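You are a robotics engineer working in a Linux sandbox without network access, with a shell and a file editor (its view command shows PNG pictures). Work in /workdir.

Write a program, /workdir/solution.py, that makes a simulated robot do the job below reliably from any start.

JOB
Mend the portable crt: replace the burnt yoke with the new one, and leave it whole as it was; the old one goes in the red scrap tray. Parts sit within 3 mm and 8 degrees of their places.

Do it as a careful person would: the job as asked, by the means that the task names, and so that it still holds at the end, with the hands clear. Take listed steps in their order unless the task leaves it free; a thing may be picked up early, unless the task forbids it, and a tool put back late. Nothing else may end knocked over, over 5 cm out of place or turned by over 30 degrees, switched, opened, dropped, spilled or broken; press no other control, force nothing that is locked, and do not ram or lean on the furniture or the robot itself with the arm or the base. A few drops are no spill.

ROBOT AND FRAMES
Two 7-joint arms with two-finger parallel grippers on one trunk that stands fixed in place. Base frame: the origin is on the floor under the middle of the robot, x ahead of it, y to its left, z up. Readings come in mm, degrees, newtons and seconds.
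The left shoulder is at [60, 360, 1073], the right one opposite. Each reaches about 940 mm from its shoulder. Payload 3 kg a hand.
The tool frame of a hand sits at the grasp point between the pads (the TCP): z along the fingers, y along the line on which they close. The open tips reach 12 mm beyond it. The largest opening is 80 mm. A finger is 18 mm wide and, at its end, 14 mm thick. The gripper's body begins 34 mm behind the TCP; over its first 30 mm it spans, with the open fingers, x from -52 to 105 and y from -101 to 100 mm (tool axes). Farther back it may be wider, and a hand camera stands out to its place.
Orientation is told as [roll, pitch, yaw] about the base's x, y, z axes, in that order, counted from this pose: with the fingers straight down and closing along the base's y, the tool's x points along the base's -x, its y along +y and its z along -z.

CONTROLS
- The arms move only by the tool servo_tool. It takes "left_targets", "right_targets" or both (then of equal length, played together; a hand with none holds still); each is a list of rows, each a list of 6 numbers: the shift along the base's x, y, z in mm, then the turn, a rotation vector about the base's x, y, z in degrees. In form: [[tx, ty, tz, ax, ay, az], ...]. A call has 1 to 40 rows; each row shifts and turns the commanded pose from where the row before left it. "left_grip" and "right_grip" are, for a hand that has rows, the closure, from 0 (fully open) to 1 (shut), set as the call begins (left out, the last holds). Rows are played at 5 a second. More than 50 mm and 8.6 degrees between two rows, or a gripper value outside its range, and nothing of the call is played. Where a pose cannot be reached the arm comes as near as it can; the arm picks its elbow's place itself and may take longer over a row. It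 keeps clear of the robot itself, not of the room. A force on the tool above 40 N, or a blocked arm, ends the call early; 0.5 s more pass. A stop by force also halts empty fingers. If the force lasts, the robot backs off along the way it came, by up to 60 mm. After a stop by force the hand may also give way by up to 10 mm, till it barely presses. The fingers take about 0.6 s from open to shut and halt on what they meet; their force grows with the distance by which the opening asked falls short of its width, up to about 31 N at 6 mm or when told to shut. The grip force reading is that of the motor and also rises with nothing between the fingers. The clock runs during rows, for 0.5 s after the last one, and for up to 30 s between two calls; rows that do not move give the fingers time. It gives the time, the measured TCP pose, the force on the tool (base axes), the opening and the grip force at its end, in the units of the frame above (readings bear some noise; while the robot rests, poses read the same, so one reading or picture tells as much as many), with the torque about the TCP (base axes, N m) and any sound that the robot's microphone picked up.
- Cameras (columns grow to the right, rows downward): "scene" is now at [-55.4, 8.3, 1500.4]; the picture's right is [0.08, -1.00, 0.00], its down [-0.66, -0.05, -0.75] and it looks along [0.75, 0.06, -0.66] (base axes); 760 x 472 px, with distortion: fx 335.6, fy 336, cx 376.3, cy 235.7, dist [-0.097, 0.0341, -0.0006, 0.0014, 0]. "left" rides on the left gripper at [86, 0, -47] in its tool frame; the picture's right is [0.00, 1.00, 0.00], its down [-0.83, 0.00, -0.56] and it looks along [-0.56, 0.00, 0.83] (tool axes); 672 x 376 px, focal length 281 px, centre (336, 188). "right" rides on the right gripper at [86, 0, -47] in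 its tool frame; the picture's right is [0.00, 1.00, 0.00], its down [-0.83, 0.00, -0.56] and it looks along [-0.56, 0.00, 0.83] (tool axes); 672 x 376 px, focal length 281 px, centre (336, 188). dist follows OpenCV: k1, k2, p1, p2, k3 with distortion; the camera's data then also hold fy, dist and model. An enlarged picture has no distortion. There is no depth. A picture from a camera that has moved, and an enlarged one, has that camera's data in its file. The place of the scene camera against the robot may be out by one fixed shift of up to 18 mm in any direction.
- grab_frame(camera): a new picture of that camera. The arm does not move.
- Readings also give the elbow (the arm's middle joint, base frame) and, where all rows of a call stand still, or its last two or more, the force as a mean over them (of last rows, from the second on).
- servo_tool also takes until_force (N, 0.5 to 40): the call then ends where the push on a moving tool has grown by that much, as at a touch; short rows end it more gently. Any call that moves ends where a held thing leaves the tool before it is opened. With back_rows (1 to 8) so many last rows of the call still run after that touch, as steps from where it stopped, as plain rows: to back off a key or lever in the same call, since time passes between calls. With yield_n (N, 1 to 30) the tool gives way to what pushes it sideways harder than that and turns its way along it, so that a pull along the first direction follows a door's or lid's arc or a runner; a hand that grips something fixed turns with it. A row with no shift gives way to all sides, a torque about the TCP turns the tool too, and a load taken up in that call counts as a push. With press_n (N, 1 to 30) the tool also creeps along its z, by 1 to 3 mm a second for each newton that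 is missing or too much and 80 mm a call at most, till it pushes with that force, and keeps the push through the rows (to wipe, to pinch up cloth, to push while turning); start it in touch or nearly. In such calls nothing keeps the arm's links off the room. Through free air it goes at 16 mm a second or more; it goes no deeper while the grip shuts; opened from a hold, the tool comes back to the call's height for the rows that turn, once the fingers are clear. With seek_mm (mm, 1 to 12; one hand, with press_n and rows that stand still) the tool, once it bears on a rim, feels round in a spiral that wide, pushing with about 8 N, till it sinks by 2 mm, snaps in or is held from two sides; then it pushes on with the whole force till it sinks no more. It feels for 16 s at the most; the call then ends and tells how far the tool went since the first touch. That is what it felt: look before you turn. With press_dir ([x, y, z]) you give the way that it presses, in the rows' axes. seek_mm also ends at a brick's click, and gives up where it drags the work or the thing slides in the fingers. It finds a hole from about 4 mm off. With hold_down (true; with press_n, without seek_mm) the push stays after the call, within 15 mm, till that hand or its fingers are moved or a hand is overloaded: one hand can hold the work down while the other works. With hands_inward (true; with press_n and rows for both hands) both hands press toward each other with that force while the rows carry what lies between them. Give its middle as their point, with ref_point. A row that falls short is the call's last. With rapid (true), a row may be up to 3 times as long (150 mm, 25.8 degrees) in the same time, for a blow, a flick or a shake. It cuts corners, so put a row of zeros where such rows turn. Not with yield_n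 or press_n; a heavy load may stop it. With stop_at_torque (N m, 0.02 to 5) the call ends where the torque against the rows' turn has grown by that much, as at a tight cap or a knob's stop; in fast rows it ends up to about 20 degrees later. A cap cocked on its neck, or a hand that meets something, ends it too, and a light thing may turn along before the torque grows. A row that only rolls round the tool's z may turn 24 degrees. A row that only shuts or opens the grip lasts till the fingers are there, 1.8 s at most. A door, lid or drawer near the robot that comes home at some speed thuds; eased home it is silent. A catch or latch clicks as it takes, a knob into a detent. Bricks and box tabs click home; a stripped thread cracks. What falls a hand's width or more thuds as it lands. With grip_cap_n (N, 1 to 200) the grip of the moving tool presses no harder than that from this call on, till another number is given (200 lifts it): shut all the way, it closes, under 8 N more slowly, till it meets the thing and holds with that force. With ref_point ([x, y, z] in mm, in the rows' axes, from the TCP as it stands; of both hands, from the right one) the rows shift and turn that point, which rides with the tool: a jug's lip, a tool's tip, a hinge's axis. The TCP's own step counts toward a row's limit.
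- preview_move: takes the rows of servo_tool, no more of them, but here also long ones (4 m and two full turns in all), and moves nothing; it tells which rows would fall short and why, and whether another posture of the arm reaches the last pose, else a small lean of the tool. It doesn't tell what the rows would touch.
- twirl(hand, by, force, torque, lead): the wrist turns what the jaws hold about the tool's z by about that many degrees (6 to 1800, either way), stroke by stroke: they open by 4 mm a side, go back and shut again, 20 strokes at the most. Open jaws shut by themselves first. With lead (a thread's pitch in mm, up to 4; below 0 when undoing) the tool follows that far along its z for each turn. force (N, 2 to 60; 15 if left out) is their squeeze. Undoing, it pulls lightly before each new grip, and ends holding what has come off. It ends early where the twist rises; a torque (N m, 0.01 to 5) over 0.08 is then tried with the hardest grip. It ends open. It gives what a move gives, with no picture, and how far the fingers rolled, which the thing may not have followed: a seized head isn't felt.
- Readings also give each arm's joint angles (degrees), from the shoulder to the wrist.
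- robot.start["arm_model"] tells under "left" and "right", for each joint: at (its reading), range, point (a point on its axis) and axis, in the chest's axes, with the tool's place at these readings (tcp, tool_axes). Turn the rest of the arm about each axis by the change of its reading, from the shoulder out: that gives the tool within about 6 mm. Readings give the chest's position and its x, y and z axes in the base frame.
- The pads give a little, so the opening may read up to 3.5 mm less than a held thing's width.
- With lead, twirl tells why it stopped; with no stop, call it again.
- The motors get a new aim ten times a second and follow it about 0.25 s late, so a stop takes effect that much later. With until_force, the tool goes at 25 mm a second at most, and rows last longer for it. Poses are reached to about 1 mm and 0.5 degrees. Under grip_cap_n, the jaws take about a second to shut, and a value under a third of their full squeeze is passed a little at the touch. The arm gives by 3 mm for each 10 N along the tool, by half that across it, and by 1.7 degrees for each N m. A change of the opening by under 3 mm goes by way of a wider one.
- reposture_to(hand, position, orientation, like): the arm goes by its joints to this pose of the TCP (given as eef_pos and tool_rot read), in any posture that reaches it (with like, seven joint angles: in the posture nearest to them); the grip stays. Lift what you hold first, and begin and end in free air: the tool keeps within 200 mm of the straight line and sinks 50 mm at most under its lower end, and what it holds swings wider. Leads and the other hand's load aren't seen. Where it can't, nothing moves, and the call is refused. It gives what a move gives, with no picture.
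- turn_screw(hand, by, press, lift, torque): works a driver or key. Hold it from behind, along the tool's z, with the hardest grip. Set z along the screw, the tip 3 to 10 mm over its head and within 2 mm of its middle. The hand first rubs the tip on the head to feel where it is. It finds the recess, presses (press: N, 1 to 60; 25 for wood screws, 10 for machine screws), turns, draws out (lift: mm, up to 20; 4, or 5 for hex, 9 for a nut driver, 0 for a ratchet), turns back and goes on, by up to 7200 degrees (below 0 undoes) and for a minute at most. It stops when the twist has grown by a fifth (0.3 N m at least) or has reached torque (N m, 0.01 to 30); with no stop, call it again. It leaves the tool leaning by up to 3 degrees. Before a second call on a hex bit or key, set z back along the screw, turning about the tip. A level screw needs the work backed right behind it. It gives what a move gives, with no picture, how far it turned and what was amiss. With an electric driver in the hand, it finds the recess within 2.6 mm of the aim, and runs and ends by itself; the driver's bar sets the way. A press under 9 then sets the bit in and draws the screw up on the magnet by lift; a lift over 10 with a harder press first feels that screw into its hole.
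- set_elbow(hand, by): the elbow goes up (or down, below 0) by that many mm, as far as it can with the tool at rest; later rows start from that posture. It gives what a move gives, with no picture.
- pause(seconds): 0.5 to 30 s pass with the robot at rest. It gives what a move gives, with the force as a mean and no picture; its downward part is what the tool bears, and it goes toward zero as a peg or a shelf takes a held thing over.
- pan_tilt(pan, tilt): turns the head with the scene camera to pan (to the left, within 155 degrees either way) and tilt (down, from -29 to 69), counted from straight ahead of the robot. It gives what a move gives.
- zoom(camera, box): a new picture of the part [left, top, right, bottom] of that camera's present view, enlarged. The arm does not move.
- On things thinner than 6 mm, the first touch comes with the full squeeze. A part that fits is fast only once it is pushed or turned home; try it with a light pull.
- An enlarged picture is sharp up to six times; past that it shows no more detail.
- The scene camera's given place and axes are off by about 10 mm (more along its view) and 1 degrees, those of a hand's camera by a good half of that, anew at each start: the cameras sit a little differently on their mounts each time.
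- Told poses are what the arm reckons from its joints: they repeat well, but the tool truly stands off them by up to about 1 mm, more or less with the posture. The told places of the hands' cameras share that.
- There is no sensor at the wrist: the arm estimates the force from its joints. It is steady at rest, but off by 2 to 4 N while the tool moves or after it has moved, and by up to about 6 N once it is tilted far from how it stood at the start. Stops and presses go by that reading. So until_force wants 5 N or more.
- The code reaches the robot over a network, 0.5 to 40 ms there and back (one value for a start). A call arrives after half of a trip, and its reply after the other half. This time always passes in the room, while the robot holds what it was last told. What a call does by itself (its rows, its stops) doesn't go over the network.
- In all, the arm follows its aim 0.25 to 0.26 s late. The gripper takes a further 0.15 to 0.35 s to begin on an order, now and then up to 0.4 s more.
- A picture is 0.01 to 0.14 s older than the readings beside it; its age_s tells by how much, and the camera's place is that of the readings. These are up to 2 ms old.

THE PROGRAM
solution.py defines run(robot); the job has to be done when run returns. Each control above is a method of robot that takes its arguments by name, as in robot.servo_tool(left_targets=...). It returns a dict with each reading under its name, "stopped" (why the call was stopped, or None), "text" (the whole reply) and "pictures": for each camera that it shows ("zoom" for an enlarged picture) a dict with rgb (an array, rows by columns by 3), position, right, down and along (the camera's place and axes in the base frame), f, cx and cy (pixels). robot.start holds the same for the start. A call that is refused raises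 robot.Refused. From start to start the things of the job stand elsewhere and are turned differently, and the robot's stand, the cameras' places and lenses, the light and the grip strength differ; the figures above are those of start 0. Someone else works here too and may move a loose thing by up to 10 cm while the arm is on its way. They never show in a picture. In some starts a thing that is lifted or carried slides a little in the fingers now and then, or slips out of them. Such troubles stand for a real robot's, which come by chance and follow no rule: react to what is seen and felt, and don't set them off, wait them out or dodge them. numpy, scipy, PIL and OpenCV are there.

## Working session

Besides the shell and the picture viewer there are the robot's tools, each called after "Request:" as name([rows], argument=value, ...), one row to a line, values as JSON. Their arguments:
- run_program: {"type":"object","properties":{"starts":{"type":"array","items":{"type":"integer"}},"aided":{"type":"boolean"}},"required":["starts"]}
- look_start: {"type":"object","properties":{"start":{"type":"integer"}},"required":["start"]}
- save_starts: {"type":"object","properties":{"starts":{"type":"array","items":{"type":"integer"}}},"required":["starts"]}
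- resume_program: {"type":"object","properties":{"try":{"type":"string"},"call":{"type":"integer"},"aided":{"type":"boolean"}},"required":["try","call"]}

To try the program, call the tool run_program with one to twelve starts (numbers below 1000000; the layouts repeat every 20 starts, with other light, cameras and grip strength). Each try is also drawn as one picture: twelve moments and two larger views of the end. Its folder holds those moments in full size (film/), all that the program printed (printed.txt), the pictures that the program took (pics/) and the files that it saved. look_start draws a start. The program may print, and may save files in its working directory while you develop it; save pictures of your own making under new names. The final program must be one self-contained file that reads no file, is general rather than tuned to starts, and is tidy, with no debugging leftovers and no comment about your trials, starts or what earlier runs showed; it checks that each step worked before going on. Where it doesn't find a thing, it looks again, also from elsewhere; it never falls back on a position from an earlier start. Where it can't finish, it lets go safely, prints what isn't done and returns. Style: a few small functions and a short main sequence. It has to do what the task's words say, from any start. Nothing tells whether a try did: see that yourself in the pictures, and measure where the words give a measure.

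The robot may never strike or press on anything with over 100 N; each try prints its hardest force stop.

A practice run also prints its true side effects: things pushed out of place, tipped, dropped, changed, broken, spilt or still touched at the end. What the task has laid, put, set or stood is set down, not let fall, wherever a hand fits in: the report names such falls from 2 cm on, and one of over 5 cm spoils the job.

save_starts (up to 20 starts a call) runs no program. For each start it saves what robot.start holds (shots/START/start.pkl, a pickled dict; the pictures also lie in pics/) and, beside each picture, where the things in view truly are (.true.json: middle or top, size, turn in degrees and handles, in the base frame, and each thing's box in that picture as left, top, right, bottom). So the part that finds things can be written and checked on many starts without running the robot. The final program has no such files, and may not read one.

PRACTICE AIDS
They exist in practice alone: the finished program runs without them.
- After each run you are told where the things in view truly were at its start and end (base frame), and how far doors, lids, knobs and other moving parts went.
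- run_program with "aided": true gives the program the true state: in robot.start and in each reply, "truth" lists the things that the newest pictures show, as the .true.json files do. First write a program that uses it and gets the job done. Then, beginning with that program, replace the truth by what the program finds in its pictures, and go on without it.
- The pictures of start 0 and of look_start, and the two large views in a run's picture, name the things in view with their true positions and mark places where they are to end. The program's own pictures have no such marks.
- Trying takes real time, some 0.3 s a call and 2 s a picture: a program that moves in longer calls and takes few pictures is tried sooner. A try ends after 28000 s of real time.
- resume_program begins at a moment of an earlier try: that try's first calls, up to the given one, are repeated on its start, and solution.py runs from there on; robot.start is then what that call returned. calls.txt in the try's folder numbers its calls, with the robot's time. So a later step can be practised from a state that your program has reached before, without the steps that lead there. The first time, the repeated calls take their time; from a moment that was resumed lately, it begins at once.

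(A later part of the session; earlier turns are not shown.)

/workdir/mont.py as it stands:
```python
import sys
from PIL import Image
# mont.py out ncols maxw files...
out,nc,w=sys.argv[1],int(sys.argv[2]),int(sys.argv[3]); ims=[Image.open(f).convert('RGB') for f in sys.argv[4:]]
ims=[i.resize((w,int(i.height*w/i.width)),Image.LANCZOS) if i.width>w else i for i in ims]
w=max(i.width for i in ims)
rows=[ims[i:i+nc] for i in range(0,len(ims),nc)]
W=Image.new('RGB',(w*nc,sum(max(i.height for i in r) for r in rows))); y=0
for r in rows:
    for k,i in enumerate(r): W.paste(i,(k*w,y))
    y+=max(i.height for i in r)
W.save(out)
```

Request:
run_program(starts=[4,10], aided=true)

```text
start 4: the program ran to its end; ended at 61 s after 46 calls; force stops 0; side effects: none; picture: runs/009_start4/film.png
truly, at the start (base frame, mm): new yoke middle [617.0, 354.0, 772.0], turned -108.0 degrees; yoke wedge middle [557.0, -56.0, 853.0], turned -120.0 degrees; yoke wedge middle [655.0, 0.0, 853.0], turned 0.0 degrees; yoke wedge middle [557.0, 56.0, 853.0], turned 120.0 degrees; yellow magnet ring middle [586.0, 0.0, 927.0], turned -90.0 degrees; purple magnet ring middle [586.0, 0.0, 937.0], turned -90.0 degrees; white magnet ring middle [586.0, 0.0, 947.0], turned -90.0 degrees; neck clamp middle [590.0, -6.0, 917.0], turned -90.0 degrees; socket board middle [590.0, 0.0, 979.0], turned -90.0 degrees; burnt yoke middle [590.0, 0.0, 884.0], turned -90.0 degrees; scrap top [631.0, -273.0, 744.0], turned -88.0 degrees; yoke board middle [585.0, 275.0, 743.0], turned -108.0 degrees; tube leaflet middle [874.0, 344.0, 873.0], turned -103.0 degrees
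truly, at the end (base frame, mm): new yoke middle [617.0, 354.0, 772.0], turned -108.0 degrees; yoke wedge middle [557.0, -56.0, 853.0], turned -120.0 degrees; yoke wedge middle [655.0, 0.0, 853.0], turned 0.0 degrees; yoke wedge middle [557.0, 56.0, 853.0], turned 120.0 degrees; yellow magnet ring middle [586.0, 0.0, 927.0], turned -90.0 degrees; purple magnet ring middle [586.0, 0.0, 937.0], turned -90.0 degrees; white magnet ring middle [586.0, 0.0, 947.0], turned -90.0 degrees; neck clamp middle [590.0, -6.0, 917.0], turned -90.0 degrees; socket board middle [590.0, 0.0, 979.0], turned -90.0 degrees; burnt yoke middle [590.0, 0.0, 884.0], turned -90.0 degrees; scrap top [631.0, -273.0, 744.0], turned -88.0 degrees; yoke board middle [585.0, 275.0, 743.0], turned -108.0 degrees; tube leaflet middle [874.0, 344.0, 873.0], turned -103.0 degrees
SHORT [ 590.          -44.37457657 1045.93569003] ['left hand out of reach, approached as far as the arm can: row 10 (row 10: the arm would meet the other arm; short by 32.0 mm and 0.0 degrees)']
 left 10.4 [ 580.8  -13.5 1050.5] [0.1, 34.3, -89.8] gap 79.9 gf 0.0 F [ 1.7 -0.5 -1.5] M [-0.07, 0.04, 0.15] None ['left hand out of reach, approached as far as the arm can: row 10 (row 10: the arm would meet the other arm; short by 32.0 mm and 0.0 degrees)']
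SHORT [ 634.37457657    0.         1045.93569003] ['left hand out of reach, approached as far as the arm can: row 1 (row 1: the arm would meet the other arm; short by 5.0 mm and 7.0 degrees)']
 left 11.2 [ 580.7  -13.2 1050.8] [0.1, 34.2, -89.8] gap 79.9 gf 0.1 F [ 1.3 -0.8 -2.5] M [-0.04, -0.1, 0.21] None ['left hand out of reach, approached as far as the arm can: row 1 (row 1: the arm would meet the other arm; short by 5.0 mm and 7.0 degrees)']
SHORT [ 590.           44.37457657 1045.93569003] ['right hand out of reach, approached as far as the arm can: row 10 (row 10: the arm would meet the other arm; short by 15.0 mm and 0.0 degrees)']
 right 41.0 [ 585.1   29.6 1047.4] [-0.1, 33.8, 89.9] gap 79.9 gf 0.1 F [ 0.6  0.4 -0.2] M [-0.25, 0.13, -0.13] None ['right hand out of reach, approached as far as the arm can: row 10 (row 10: the arm would meet the other arm; short by 15.0 mm and 0.0 degrees)']
SHORT [ 634.37457657    0.         1045.93569003] ['right hand out of reach, approached as far as the arm can: row 1 (row 1: the arm would meet the other arm; short by 5.0 mm and 7.0 degrees)']
 right 41.8 [ 585.2   29.3 1047.7] [-0.2, 33.8, 89.4] gap 79.9 gf 0.0 F [ 0.5  1.7 -0.7] M [-0.23, 0.19, -0.2] None ['right hand out of reach, approached as far as the arm can: row 1 (row 1: the arm would meet the other arm; short by 5.0 mm and 7.0 degrees)']

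start 10: the program ran to its end; ended at 66 s after 46 calls; force stops 0; side effects: none; picture: runs/009_start10/film.png
truly, at the start (base frame, mm): new yoke middle [570.0, 289.0, 772.0], turned 70.0 degrees; yoke wedge middle [557.0, -56.0, 853.0], turned -120.0 degrees; yoke wedge middle [655.0, 0.0, 853.0], turned 0.0 degrees; yoke wedge middle [557.0, 56.0, 853.0], turned 120.0 degrees; yellow magnet ring middle [586.0, 0.0, 927.0], turned -90.0 degrees; purple magnet ring middle [586.0, 0.0, 937.0], turned -90.0 degrees; white magnet ring middle [586.0, 0.0, 947.0], turned -90.0 degrees; neck clamp middle [590.0, -6.0, 917.0], turned -90.0 degrees; socket board middle [590.0, 0.0, 979.0], turned -90.0 degrees; burnt yoke middle [590.0, 0.0, 884.0], turned -90.0 degrees; scrap top [644.0, -304.0, 744.0], turned -95.0 degrees; yoke board middle [655.0, 297.0, 743.0], turned -91.0 degrees
truly, at the end (base frame, mm): new yoke middle [570.0, 289.0, 772.0], turned 70.0 degrees; yoke wedge middle [557.0, -56.0, 853.0], turned -120.0 degrees; yoke wedge middle [655.0, 0.0, 853.0], turned 0.0 degrees; yoke wedge middle [557.0, 56.0, 853.0], turned 120.0 degrees; yellow magnet ring middle [586.0, 0.0, 927.0], turned -90.0 degrees; purple magnet ring middle [586.0, 0.0, 937.0], turned -90.0 degrees; white magnet ring middle [586.0, 0.0, 947.0], turned -90.0 degrees; neck clamp middle [590.0, -6.0, 917.0], turned -90.0 degrees; socket board middle [590.0, 0.0, 979.0], turned -90.0 degrees; burnt yoke middle [590.0, 0.0, 884.0], turned -90.0 degrees; scrap top [644.0, -304.0, 744.0], turned -95.0 degrees; yoke board middle [655.0, 297.0, 743.0], turned -91.0 degrees
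SHORT [ 590.          -44.37457657 1045.93569003] ['left hand out of reach, approached as far as the arm can: row 8 (row 8: the arm would meet the other arm; short by 29.0 mm and 0.0 degrees)']
 left 10.3 [ 562.3   52.  1060.7] [-0.1, 33.9, -90.0] gap 79.9 gf 0.1 F [-1.2 -0.2 -1.8] M [0.14, -0.22, -0.18] None ['left hand out of reach, approached as far as the arm can: row 8 (row 8: the arm would meet the other arm; short by 29.0 mm and 0.0 degrees)']
SHORT [ 634.37457657    0.         1045.93569003] ['left hand out of reach, approached as far as the arm can: row 9 (row 9: the arm is stretched; short by 8.0 mm and 7.0 degrees)']
 left 14.5 [ 609.5   17.5 1051. ] [-0.1, 34.0, -29.9] gap 79.9 gf 0.1 F [-2.   0.  -1.6] M [0.1, -0.28, -0.06] None ['left hand out of reach, approached as far as the arm can: row 9 (row 9: the arm is stretched; short by 8.0 mm and 7.0 degrees)']
SHORT [ 5.05564007e+02 -1.03404268e-14  1.14017085e+03] ['left hand out of reach, approached as far as the arm can: row 7 (row 7: the arm would meet the other arm; short by 0.0 mm and 8.0 degrees)']
 left 28.9 [5.0420e+02 1.0000e-01 1.1404e+03] [4.3, 38.7, -132.9] gap 79.9 gf 0.0 F [-1.   0.1 -1.1] M [0.25, -0.24, -0.06] None ['left hand out of reach, approached as far as the arm can: row 7 (row 7: the arm would meet the other arm; short by 0.0 mm and 8.0 degrees)']
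SHORT [ 590.           44.37457657 1045.93569003] ['right hand out of reach, approached as far as the arm can: row 9 (row 9: the arm would meet the other arm; short by 29.0 mm and 0.0 degrees)']
 right 43.4 [ 571.7  -18.2 1055.6] [0.0, 33.8, 90.0] gap 79.6 gf 0.1 F [ 0.5 -1.1  0.3] M [0.13, -0.07, 0.0] None ['right hand out of reach, approached as far as the arm can: row 9 (row 9: the arm would meet the other arm; short by 29.0 mm and 0.0 degrees)']
SHORT [ 634.37457657    0.         1045.93569003] ['right hand out of reach, approached as far as the arm can: row 7 (row 7: the arm is stretched; short by 3.0 mm and 3.0 degrees)']
 right 46.5 [ 605.7   -9.  1050.4] [0.5, 33.9, 40.8] gap 79.6 gf 0.1 F [-0.1 -2.1 -1.2] M [0.18, -0.11, -0.08] None ['right hand out of reach, approached as far as the arm can: row 7 (row 7: the arm is stretched; short by 3.0 mm and 3.0 degrees)']
```

```bash
cd /workdir; ls runs/009_start4 ; P=runs/009_start4/pics; python3 mont.py tmp/a.png 3 672 $(ls $P/*zoom.png | head -3) $(ls runs/009_start10/pics/*zoom.png | sed -n '11p;14p;19p')
```

```text
calls.txt
data.pkl
film
film.png
pics
printed.txt
solution.py
```

View /workdir/tmp/a.png

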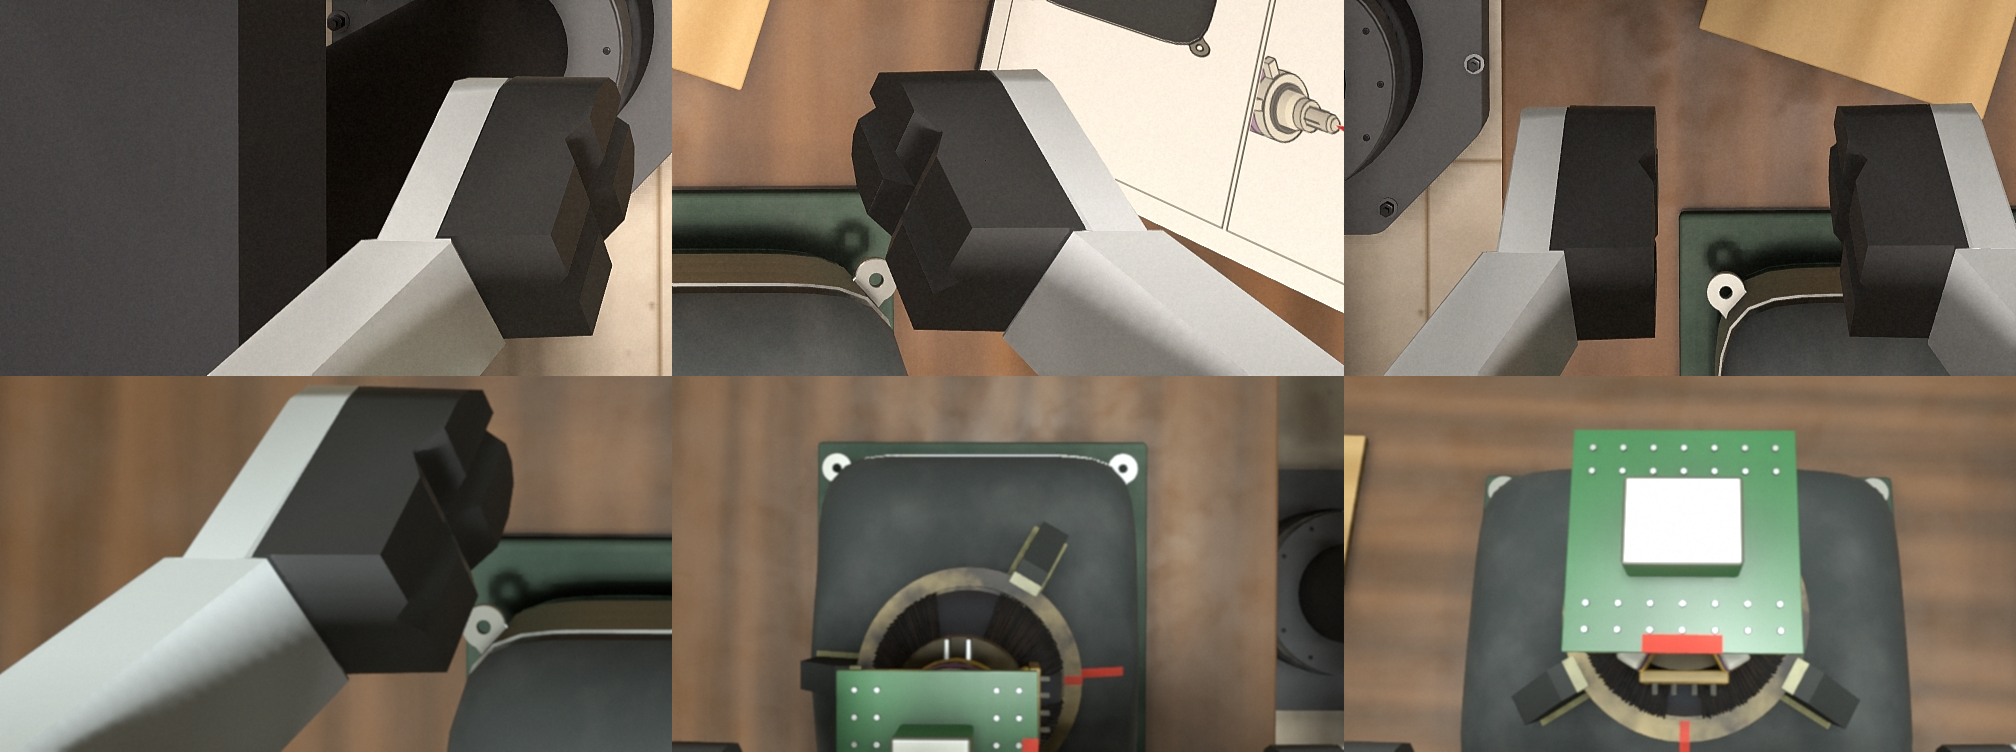

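```bash
cd /workdir && ls && cat geo.py && cat lib0.py
```

```text
aided1.py
geo.py
grid.py
lib0.py
mont.py
pics
runs
shots
solution.py
start0
tmp
import cv2
import numpy as np
from numpy.linalg import inv, norm
from scipy.spatial import ConvexHull
from scipy.spatial.transform import Rotation

# ---------------------------------------------------------------- poses (4 x 4, mm and degrees)


def pose(x=0.0, y=0.0, z=0.0, yaw=0.0, pitch=0.0, roll=0.0):
    T = np.eye(4)
    T[:3, :3] = Rotation.from_euler("xyz", [roll, pitch, yaw], degrees=True).as_matrix()
    T[:3, 3] = x, y, z
    return T


def moved(T, shift=(0, 0, 0), turn=(0, 0, 0)):
    """T shifted along the base's axes and turned about its own origin."""
    T = T.copy()
    T[:3, :3] = Rotation.from_rotvec(turn, degrees=True).as_matrix() @ T[:3, :3]
    T[:3, 3] += shift
    return T


def raised(T, dz):
    return moved(T, (0, 0, dz))


def at_height(T, z):
    return raised(T, z - T[2, 3])


def apply(T, points):
    return np.asarray(points) @ T[:3, :3].T + T[:3, 3]


def turn_between(A, B):
    return Rotation.from_matrix(B[:3, :3] @ A[:3, :3].T).as_rotvec(degrees=True)


def apart(A, B):
    """Distance and angle between two poses."""
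    return norm(A[:3, 3] - B[:3, 3]), norm(turn_between(A, B))


def close_to(A, B, mm, degrees):
    distance, angle = apart(A, B)
    return distance <= mm and angle <= degrees


def yaw_of(T):
    return np.degrees(np.arctan2(T[1, 0], T[0, 0]))


def levelled(T):
    return pose(*T[:3, 3], yaw=yaw_of(T))


def wrap(angle, middle=0.0):
    return (angle - middle + 180) % 360 - 180 + middle


# ---------------------------------------------------------------- shapes


def box(x0, x1, y0, y1, z0, z1):
    return np.array([(x, y, z) for x in (x0, x1) for y in (y0, y1) for z in (z0, z1)], float)


def drum(radius, z0, z1, top_radius=None):
    sides = int(np.clip(3 * radius, 32, 96))
    angles = np.arange(sides) * 2 * np.pi / sides
    rim = np.c_[np.cos(angles), np.sin(angles), np.zeros(sides)] / np.cos(np.pi / sides)
    return np.r_[rim * radius + (0, 0, z0), rim * (top_radius or radius) + (0, 0, z1)]


def slab(outline, half_width):
    return np.array([(x, y, z) for x, z in outline for y in (-half_width, half_width)], float)


class Shape:
    """Convex solids, each given as (corners, colour), with points sampled along their edges."""

    def __init__(self, *solids):
        self.solids = solids
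        self.planes, samples, colours = [], [], []
        for corners, colour in solids:
            hull = ConvexHull(corners)
            self.planes.append(np.unique(hull.equations.round(6), axis=0))
            for face, others in enumerate(hull.neighbors):
                for k, other in enumerate(others):
                    normals = hull.equations[[face, other], :3]
                    if other < face or normals[0] @ normals[1] > 0.9999:
                        continue
                    a, b = corners[np.delete(hull.simplices[face], k)]
                    count = int(norm(b - a) / 2 + 0.6)
                    samples += [(a + (b - a) * (i + 0.5) / count, (b - a) / norm(b - a),
                                 *normals, corners.mean(axis=0)) for i in range(count)]
                    colours += [colour] * count
        self.points, self.along, self.face_a, self.face_b, self.middle = np.swapaxes(samples, 0, 1)
        self.colour = np.array(colours)

    def hides(self, points, eye):
        hidden = np.zeros(len(points), bool)
        for planes in self.planes:
            outside = points @ planes[:, :3].T + planes[:, 3] + 0.1
            slope = (eye - points) @ planes[:, :3].T + 1e-9
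            enters = np.where(slope < 0, -outside / slope, 0).max(axis=1).clip(0)
            leaves = np.where(slope > 0, -outside / slope, 1).min(axis=1).clip(max=1)
            hidden |= enters < leaves
        return hidden

    def visible(self, T, view):
        """The edge points that the view shows of the shape at T, and which of them are outline."""
        eye = apply(inv(T), view.eye)
        front_a = np.sum((eye - self.points) * self.face_a, axis=1) > 0
        front_b = np.sum((eye - self.points) * self.face_b, axis=1) > 0
        outline = front_a != front_b
        crease = front_a & (np.sum(self.face_a * self.face_b, axis=1) < 0.9)
        index = np.flatnonzero(outline | crease)
        for shape, place in [(self, T)] + view.blockers:
            index = index[~shape.hides(apply(inv(place) @ T, self.points[index]), apply(inv(place), view.eye))]
        return index, outline[index]
import numpy as np, cv2, pickle
from scipy.spatial.transform import Rotation as Rot
R0 = np.diag([-1.0, 1.0, -1.0])
def rpy(r,p,y): return Rot.from_euler('xyz',[r,p,y],degrees=True)
class Arm:
    def __init__(s, robot, side):
        s.r=robot; s.side=side; s.take(robot.start); s.cp=s.p.copy(); s.cr=s.rot
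    def take(s,o):
        s.o=o
        s.p=np.array(o[s.side+'_eef_pos']); s.rot=rpy(*o[s.side+'_tool_rot']); s.gap=o[s.side+'_finger_gap']; s.f=np.array(o[s.side+'_wrist_force'])
        return o
    def show(s,tag=''):
        o=s.o
        print(tag,s.side,o['time'],s.p,o[s.side+'_tool_rot'],'gap',s.gap,'gf',o[s.side+'_finger_force'],'F',s.f,'M',o[s.side+'_moment'],o['stopped'], extra(o))
    def rows(s,rows,grip=None,**kw):
        kw[s.side+'_targets']=[list(map(float,r)) for r in rows]
        if grip is not None: kw[s.side+'_grip']=float(grip)
        return s.take(s.r.servo_tool(**kw))
    def go(s,p,rot=None,step=40,astep=8,grip=None,tail=0,**kw):
        rot=s.cr if rot is None else rot
        d=np.array(p,float)-s.cp; a=(rot*s.cr.inv()).as_rotvec(degrees=True)
        n=int(max(1,np.ceil(np.linalg.norm(d)/step),np.ceil(np.linalg.norm(a)/astep)))
        rows=[np.r_[d,a]/n]*n+[np.zeros(6)]*tail
        while rows:
            o=s.rows(rows[:40],grip,**kw); rows=rows[40:]
            if o['stopped']: 
                s.cp=s.p.copy(); s.cr=s.rot; return o
        s.cp=np.array(p,float); s.cr=rot
        if np.linalg.norm(s.cp-s.p)>12 or (rot*s.rot.inv()).magnitude()>.06:
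            print('SHORT',p,extra(o)); s.show(); s.cp=s.p.copy(); s.cr=s.rot
        return o
    def grip(s,gap,n=4,**kw):
        return s.rows([np.zeros(6)]*n,1-gap/80,**kw)
def proj(c,P):
    P=np.atleast_2d(P)-c['position']
    x=P@c['right']/(P@c['along']); y=P@c['down']/(P@c['along'])
    if 'dist' in c:
        k1,k2,p1,p2,k3=c['dist']; r2=x*x+y*y; g=1+k1*r2+k2*r2**2+k3*r2**3
        x,y=x*g+2*p1*x*y+p2*(r2+2*x*x), y*g+p1*(r2+2*y*y)+2*p2*x*y
    return np.c_[c['cx']+c['f']*x,c['cy']+c.get('fy',c['f'])*y]
def zoom_at(robot,cam,c,P,r):
    u,v=proj(c,P)[0]; h=r*c['f']/((np.array(P)-c['position'])@c['along'])
    H,W=c['rgb'].shape[:2]
    b=[max(0,u-h),max(0,v-h),min(W,u+h),min(H,v+h)]
    return robot.zoom(camera=cam,box=[int(round(x)) for x in b])
def truth(o,name):
    T=o['truth']
    if isinstance(T,dict): T=T['things']
    return [t for t in T if t['name']==name]
CAM=np.array([86,0,-47.])
def tcp_for_cam(cp,rot): return np.array(cp)-rot.apply(R0@CAM)

def extra(o):
    return [l for l in o['text'].split('\n') if not l.startswith(('time','left_','right_','chest','head pan','left joints allow','right joints allow'))]
def tr(o,name): return [(t['centre'],t['yaw'],t['tilt']) for t in truth(o,name)]
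```

```bash
cd /workdir && cat aided1.py && cat grid.py mont.py && ls runs
```

```text
import numpy as np, cv2, pickle
from scipy.spatial.transform import Rotation as Rot
R0 = np.diag([-1.0, 1.0, -1.0])
def rpy(r,p,y): return Rot.from_euler('xyz',[r,p,y],degrees=True)
class Arm:
    def __init__(s, robot, side):
        s.r=robot; s.side=side; s.take(robot.start); s.cp=s.p.copy(); s.cr=s.rot
    def take(s,o):
        s.o=o
        s.p=np.array(o[s.side+'_eef_pos']); s.rot=rpy(*o[s.side+'_tool_rot']); s.gap=o[s.side+'_finger_gap']; s.f=np.array(o[s.side+'_wrist_force'])
        return o
    def show(s,tag=''):
        o=s.o
        print(tag,s.side,o['time'],s.p,o[s.side+'_tool_rot'],'gap',s.gap,'gf',o[s.side+'_finger_force'],'F',s.f,'M',o[s.side+'_moment'],o['stopped'], extra(o))
    def rows(s,rows,grip=None,**kw):
        kw[s.side+'_targets']=[list(map(float,r)) for r in rows]
        if grip is not None: kw[s.side+'_grip']=float(grip)
        o=s.take(s.r.servo_tool(**kw)); watch(s,o); return o
    def go(s,p,rot=None,step=40,astep=8,grip=None,tail=0,**kw):
        rot=s.cr if rot is None else rot
        d=np.array(p,float)-s.cp; a=(rot*s.cr.inv()).as_rotvec(degrees=True)
        n=int(max(1,np.ceil(np.linalg.norm(d)/step),np.ceil(np.linalg.norm(a)/astep)))
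        rows=[np.r_[d,a]/n]*n+[np.zeros(6)]*tail
        while rows:
            o=s.rows(rows[:40],grip,**kw); rows=rows[40:]
            if o['stopped']: 
                s.cp=s.p.copy(); s.cr=s.rot; return o
        s.cp=np.array(p,float); s.cr=rot
        if np.linalg.norm(s.cp-s.p)>12 or (rot*s.rot.inv()).magnitude()>.06:
            print('SHORT',p,extra(o)); s.show(); s.cp=s.p.copy(); s.cr=s.rot
        return o
    def grip(s,gap,n=4,**kw):
        return s.rows([np.zeros(6)]*n,1-gap/80,**kw)
SEEN={}
def watch(A,o):
    for t in o['truth']:
        if 'centre' not in t or 'wedge' in t['name']: continue
        p=np.array(t['centre']); held=o[A.side+'_finger_force']>10 and A.gap>20 and np.linalg.norm((p-A.p)[:2])<20 and abs(p[2]-A.p[2]+(35 if 'yoke' in t['name'] else 19 if 'sock' in t['name'] else 11))<6
        rel=A.rot.inv().apply(p-A.p); ry=(t['yaw']-o[A.side+'_tool_rot'][2]+180)%360-180
        new=(held,p,t['yaw'],t['tilt'],rel,ry); old=SEEN.get(t['name']); SEEN[t['name']]=new
        if old is None: continue
        if held and old[0]:
            if np.linalg.norm(rel-old[4])>1.7 or abs(ry-old[5])>1.8 or abs(t['tilt']-old[3])>1: print('@@ SLID',o['time'],t['name'],A.p,(rel-old[4]).round(1),round(ry-old[5]),old[3],t['tilt'],A.gap)
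        elif np.linalg.norm(p-old[1])>4 or abs(t['tilt']-old[3])>2: print('@@ MOVED',o['time'],t['name'],old[1:4],new[1:4],A.side,A.p)
def proj(c,P):
    P=np.atleast_2d(P)-c['position']
    x=P@c['right']/(P@c['along']); y=P@c['down']/(P@c['along'])
    if 'dist' in c:
        k1,k2,p1,p2,k3=c['dist']; r2=x*x+y*y; g=1+k1*r2+k2*r2**2+k3*r2**3
        x,y=x*g+2*p1*x*y+p2*(r2+2*x*x), y*g+p1*(r2+2*y*y)+2*p2*x*y
    return np.c_[c['cx']+c['f']*x,c['cy']+c.get('fy',c['f'])*y]
def zoom_at(robot,cam,c,P,r):
    u,v=proj(c,P)[0]; h=r*c['f']/((np.array(P)-c['position'])@c['along'])
    H,W=c['rgb'].shape[:2]
    b=[max(0,u-h),max(0,v-h),min(W,u+h),min(H,v+h)]
    return robot.zoom(camera=cam,box=[int(round(x)) for x in b])
def truth(o,name):
    T=o['truth']
    if isinstance(T,dict): T=T['things']
    return [t for t in T if t['name']==name]
CAM=np.array([86,0,-47.])
def tcp_for_cam(cp,rot): return np.array(cp)-rot.apply(R0@CAM)

def extra(o):
    return [l for l in o['text'].split('\n') if not l.startswith(('time','left_','right_','chest','head pan','left joints allow','right joints allow'))]
def tr(o,name): return [(t['centre'],t['yaw'],t['tilt']) for t in truth(o,name)]
def U(a): return np.array([np.cos(np.radians(a)),np.sin(np.radians(a)),0])
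Z=np.array([0,0,1.])
def run(robot):
    L=Arm(robot,'left'); R=Arm(robot,'right')
    C=np.array(truth(robot.start,'burnt yoke')[0]['centre']); C[2]=0
    TR=np.array(truth(robot.start,'scrap')[0]['top']); TR[2]=0
    L.yaw=R.yaw=L.tilt=R.tilt=0
    def say(A,tag,name=None):
        o=A.o; print(tag,A.side[0],'t',o['time'],'err',(A.p-A.cp).round(1),'gap',A.gap,'F',A.f,'q',np.round(o[A.side+'_joint angles']).astype(int),'elb',np.round(o[A.side+'_elbow']).astype(int),tr(o,name) if name else '',extra(o))
    def mv(A,p,yaw=None,tilt=None,step=45,grip=None):
        yaw=A.yaw if yaw is None else yaw; tilt=A.tilt if tilt is None else tilt
        n=int(np.ceil(max(1,np.linalg.norm(p-A.cp)/step,np.hypot(yaw-A.yaw,tilt-A.tilt)/8)))
        rs=[rpy(0,A.tilt+(tilt-A.tilt)*i/n,A.yaw+(yaw-A.yaw)*i/n) for i in range(n+1)]
        ps=np.round(np.linspace(0,1,n+1)[:,None]*(p-A.cp),1); p=A.cp+ps[-1]
        o=A.rows([np.r_[ps[i+1]-ps[i],(rs[i+1]*rs[i].inv()).as_rotvec(degrees=True)] for i in range(n)],grip)
        A.cp=np.array(p,float); A.cr=rs[-1]; A.yaw=yaw; A.tilt=tilt
        if extra(o): say(A,'   !')
        if o['stopped'] or np.linalg.norm(A.cp-A.p)>12 or (A.cr*A.rot.inv()).magnitude()>.07: say(A,'SHORT'); raise RuntimeError
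    def tp(P,yaw,z): return P*[1,1,0]+2.9*U(yaw)+Z*(z+14.7)
    def where(name):
        t=truth(L.o,name) or truth(robot.grab_frame(camera='left'),name) or truth(robot.grab_frame(camera='scene'),name)
        t=t[0]; m=t['yaw']-90; p=np.array(t['centre'])
        if 'ring' in name: p=p-4*U(m)
        if 'clamp' in name: p=p-5.5*U(m+90)
        return p,m
    parts=[('socket board',180,984,20,(-130,570)),('white magnet ring',168,944,2,(-40,570)),('purple magnet ring',168,934,2,(-140,480)),('yellow magnet ring',168,924,2,(-150,390)),('neck clamp',128,914,2,(-160,300))]
    mv(R,np.array([450,-380,1150]))
    mv(L,C+[-50,250,1100],-120,48)
    for name,yaw,z,h,park in parts:
        yaw-=360; P=C+np.r_[park,0]
        mv(L,tp(C,yaw,1020),yaw,48,grip=.2); mv(L,tp(C,yaw,z),step=12); L.grip(0); say(L,name,name)
        mv(L,tp(C,yaw,z+8),step=1.5); mv(L,tp(C,yaw,1020),step=15)
        mv(L,tp(P,-140,1020),-140); mv(L,tp(P,-140,750+h)); mv(L,tp(P,-140,740+h),step=3); L.grip(60); say(L,'  parked',name); mv(L,tp(P,-140,1020))
    def wedges(d):
        for az in (120,0,-120):
            A=L if az==120 or (az==0 and C[1]>=0) else R
            yaw=az-180 if A is L else az+180
            s=U(az)*.951-Z*.309; home=C+U(az)*68+Z*871
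            a,b=(home,home+9*s) if d else (home+9*s,home)
            mv(A,C+U(az)*76+Z*1020,yaw,0,grip=.55); mv(A,C+U(az)*76+Z*890,step=20); mv(A,a,step=6); A.grip(0); say(A,'wedge %d'%az,'yoke wedge')
            for k in (1,2,3): mv(A,a+(b-a)*k/3+Z*.7,step=1); say(A,'   ')
            A.grip(36); say(A,'   ','yoke wedge'); mv(A,C+U(az)*76+Z*890,step=10); mv(A,C+U(az)*76+Z*1020)
            mv(A,np.array([560,300 if A is L else -300,1100]),-90 if A is L else 90)
    wedges(True)
    mv(R,tp(C,195,1020),195,48,grip=0); mv(R,tp(C,195,904),step=12); R.grip(0); say(R,'yoke','burnt yoke'); robot.grab_frame(camera='right')
    for k in range(1,5): mv(R,tp(C,195,904+2*k)); say(R,'   ','burnt yoke')
    mv(R,tp(C,195,1045),step=15); say(R,'   ','burnt yoke'); robot.grab_frame(camera='right'); mv(R,tp(TR,140,1045),140); mv(R,tp(TR,140,800)); mv(R,tp(TR,140,791),step=3); R.grip(80); say(R,'  tray','burnt yoke'); mv(R,tp(TR,140,1100)); mv(R,np.array([450,-380,1150]),60,0)
    N,m=where('new yoke'); mv(L,N*[1,1,0]+Z*950,grip=0); N,m=where('new yoke'); print('new',N,m)
    y0=(m+230)%360-230; y1=-150
    if y0>20: y0-=180; y1=30
    elif y0<-160: y0+=180; y1=30
    mv(L,N*[1,1,0]+Z*850,y0); mv(L,N+Z*31,step=8); L.grip(0); say(L,'new','new yoke'); mv(L,N+Z*120); P=C+[50,480,0]; mv(L,P+Z*890,y1); mv(L,P+Z*805); mv(L,P+Z*798,step=2); L.grip(80); say(L,'staged','new yoke'); mv(L,P+Z*900)
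    N,m=where('new yoke'); y=(m+300)%360-300-15
    mv(L,tp(N,y,900),y,48); mv(L,tp(N,y,787),step=12); L.grip(0); say(L,'new','new yoke'); mv(L,tp(N,y,1045)); mv(L,tp(C,-195,1045),-195); say(L,'over','new yoke'); robot.grab_frame(camera='left')
    mv(L,tp(C,-195,912),step=8)
    for k in (908,905,903,901): mv(L,tp(C,-195,k),step=1.5); say(L,'   ','new yoke')
    L.grip(80); say(L,'   ','new yoke'); mv(L,tp(C,-195,1020),step=15)
    wedges(False)
    mv(L,C+[-50,250,1100],-120,48)
    for name,yaw,z,h,park in parts[::-1]:
        yaw-=360; P=C+np.r_[park,0]
        mv(L,tp(P,-140,1020),-140,grip=.2); mv(L,tp(P,-140,800)); P,m=where(name); y=(m+yaw-180+320)%360-320; print('at',P-C,y)
        mv(L,tp(P,y,770),y); mv(L,tp(P,y,741+h),step=5); L.grip(0); say(L,name,name); mv(L,tp(P,y,1020)); mv(L,tp(C,yaw,1020),yaw); say(L,'  over',name)
        mv(L,tp(C,yaw,z+3),step=6)
        for k in ((1,-1,-3) if 'ring' not in name else (0,)): mv(L,tp(C,yaw,z+k),step=1); say(L,'   ',name)
        L.grip(64); mv(L,tp(C,yaw,1020),step=15); say(L,'  done',name)
import json,sys,numpy as np,cv2
from lib0 import proj
def load(f):
    c=json.load(open(f.replace('.png','.json'))); c={k:(np.array(v) if isinstance(v,list) else v) for k,v in c.items()}
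    c['rgb']=cv2.imread(f)[:,:,::-1].copy(); return c
def grid(f,O,a,b,step=5,S=1.5,gamma=0.6):
    c=load(f); im=((c['rgb'][:,:,::-1]/255.)**gamma*255).astype(np.uint8); im=cv2.resize(im,None,fx=S,fy=S,interpolation=cv2.INTER_CUBIC)[::-1,::-1].copy(); H,W=im.shape[:2]
    O,a,b=map(np.array,(O,a,b))
    def px(P): u=proj(c,P)[0]*S; return (int(W-1-u[0]),int(H-1-u[1]))
    for i in range(-100,101,step):
        for j in range(740,1010,step):
            p=px(O+a*i+b*j)
            if 0<=p[0]<W and 0<=p[1]<H:
                cv2.circle(im,p,1,(0,255,0),-1)
                if i%(2*step)==0 and j%(2*step)==0: cv2.putText(im,f'{i},{j}',p,0,0.35,(0,255,255))
    return im
import sys
from PIL import Image
# mont.py out ncols maxw files...
out,nc,w=sys.argv[1],int(sys.argv[2]),int(sys.argv[3]); ims=[Image.open(f).convert('RGB') for f in sys.argv[4:]]
ims=[i.resize((w,int(i.height*w/i.width)),Image.LANCZOS) if i.width>w else i for i in ims]
w=max(i.width for i in ims)
rows=[ims[i:i+nc] for i in range(0,len(ims),nc)]
W=Image.new('RGB',(w*nc,sum(max(i.height for i in r) for r in rows))); y=0
for r in rows:
    for k,i in enumerate(r): W.paste(i,(k*w,y))
    y+=max(i.height for i in r)
W.save(out)
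002_start1
003_start1
004_start1
005_start1
006_start1
007_start14
008_start0
008_start11
008_start13
008_start2
008_start3
008_start5
009_start10
009_start4
```

```bash
cd /workdir && ls runs/008_start13 runs/008_start13/pics runs/009_start4/pics | head -120 && python3 mont.py tmp/m.png 2 760 shots/0/pics/000_scene.png shots/2/pics/000_scene.png shots/7/pics/000_scene.png shots/13/pics/000_scene.png && nproc
```

```text
runs/008_start13:
calls.txt
film
film.png
pics
printed.txt
solution.py

runs/008_start13/pics:
000_left.json
000_left.png
000_right.json
000_right.png
000_scene.json
000_scene.png
114_right.json
114_right.png
121_right.json
121_right.png
146_left.json
146_left.png

runs/009_start4/pics:
000_left.json
000_left.png
000_right.json
000_right.png
000_scene.json
000_scene.png
002_left.json
002_left.png
003_zoom.json
003_zoom.png
004_zoom.json
004_zoom.png
007_zoom.json
007_zoom.png
010_zoom.json
010_zoom.png
013_zoom.json
013_zoom.png
015_zoom.json
015_zoom.png
018_zoom.json
018_zoom.png
020_zoom.json
020_zoom.png
023_zoom.json
023_zoom.png
025_zoom.json
025_zoom.png
030_right.json
030_right.png
031_zoom.json
031_zoom.png
032_zoom.json
032_zoom.png
035_zoom.json
035_zoom.png
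038_zoom.json
038_zoom.png
041_zoom.json
041_zoom.png
043_zoom.json
043_zoom.png
046_zoom.json
046_zoom.png
048_zoom.json
048_zoom.png
051_zoom.json
051_zoom.png
053_zoom.json
053_zoom.png
2
```

View /workdir/tmp/m.png

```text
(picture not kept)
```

```bash
cd /workdir && cat solution.py | tail -40 && python3 mont.py tmp/m.png 3 560 runs/009_start4/pics/00[2-7]*.png runs/009_start4/pics/01*.png runs/009_start4/pics/02*.png
```

```text
    def grip(s,gap,n=4,**kw):
        return s.rows([np.zeros(6)]*n,1-gap/80,**kw)
def proj(c,P):
    P=np.atleast_2d(P)-c['position']
    x=P@c['right']/(P@c['along']); y=P@c['down']/(P@c['along'])
    if 'dist' in c:
        k1,k2,p1,p2,k3=c['dist']; r2=x*x+y*y; g=1+k1*r2+k2*r2**2+k3*r2**3
        x,y=x*g+2*p1*x*y+p2*(r2+2*x*x), y*g+p1*(r2+2*y*y)+2*p2*x*y
    return np.c_[c['cx']+c['f']*x,c['cy']+c.get('fy',c['f'])*y]
def zoom_at(robot,cam,c,P,r):
    u,v=proj(c,P)[0]; h=r*c['f']/((np.array(P)-c['position'])@c['along'])
    H,W=c['rgb'].shape[:2]
    b=[max(0,u-h),max(0,v-h),min(W,u+h),min(H,v+h)]
    return robot.zoom(camera=cam,box=[int(round(x)) for x in b])
def truth(o,name):
    T=o['truth']
    if isinstance(T,dict): T=T['things']
    return [t for t in T if t['name']==name]
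CAM=np.array([86,0,-47.])
def tcp_for_cam(cp,rot): return np.array(cp)-rot.apply(R0@CAM)

def extra(o):
    return [l for l in o['text'].split('\n') if not l.startswith(('time','left_','right_','chest','head pan','left joints allow','right joints allow'))]
def tr(o,name): return [(t['centre'],t['yaw'],t['tilt']) for t in truth(o,name)]
def run(robot):
    C=np.array(truth(robot.start,'burnt yoke')[0]['centre']); C[2]=0
    D=[]
    for side,sg in (('left',-1),('right',1)):
        A=Arm(robot,side); home=A.p.copy()
        def shot(tag,box):
            z=robot.zoom(camera=side,box=box)['pictures']['zoom'] if box else robot.grab_frame(camera=side)['pictures'][side]
            D.append(dict(tag=tag,side=side,pic=z,p=A.p,rot=A.o[side+'_tool_rot'],gap=A.gap,C=C)); return z
        A.go(C+[-100,-sg*300,1100],rpy(0,34,sg*90),tail=2)
        shot('f',None); shot('f',[70,270,260,376]); shot('f',[412,270,602,376])
        A.grip(20,6); shot('f',[230,258,442,376]); A.grip(80)
        for yaw,tilt,dist in ((90,34,150),(0,34,150),(0,0,170),(90,0,170),(180,10,170),(180,48,140),(180,48,260)):
            r=rpy(0,tilt,sg*yaw); look=r.apply([.5627,0,-.8266])
            A.go(tcp_for_cam(C+[0,0,983]-look*dist,r),r,tail=2); shot('b',[176,98,496,278])
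        A.go(A.cp,rpy(0,30,sg*90)); A.go(home,rpy(0,0,0))
    pickle.dump(D,open('data.pkl','wb'))
```

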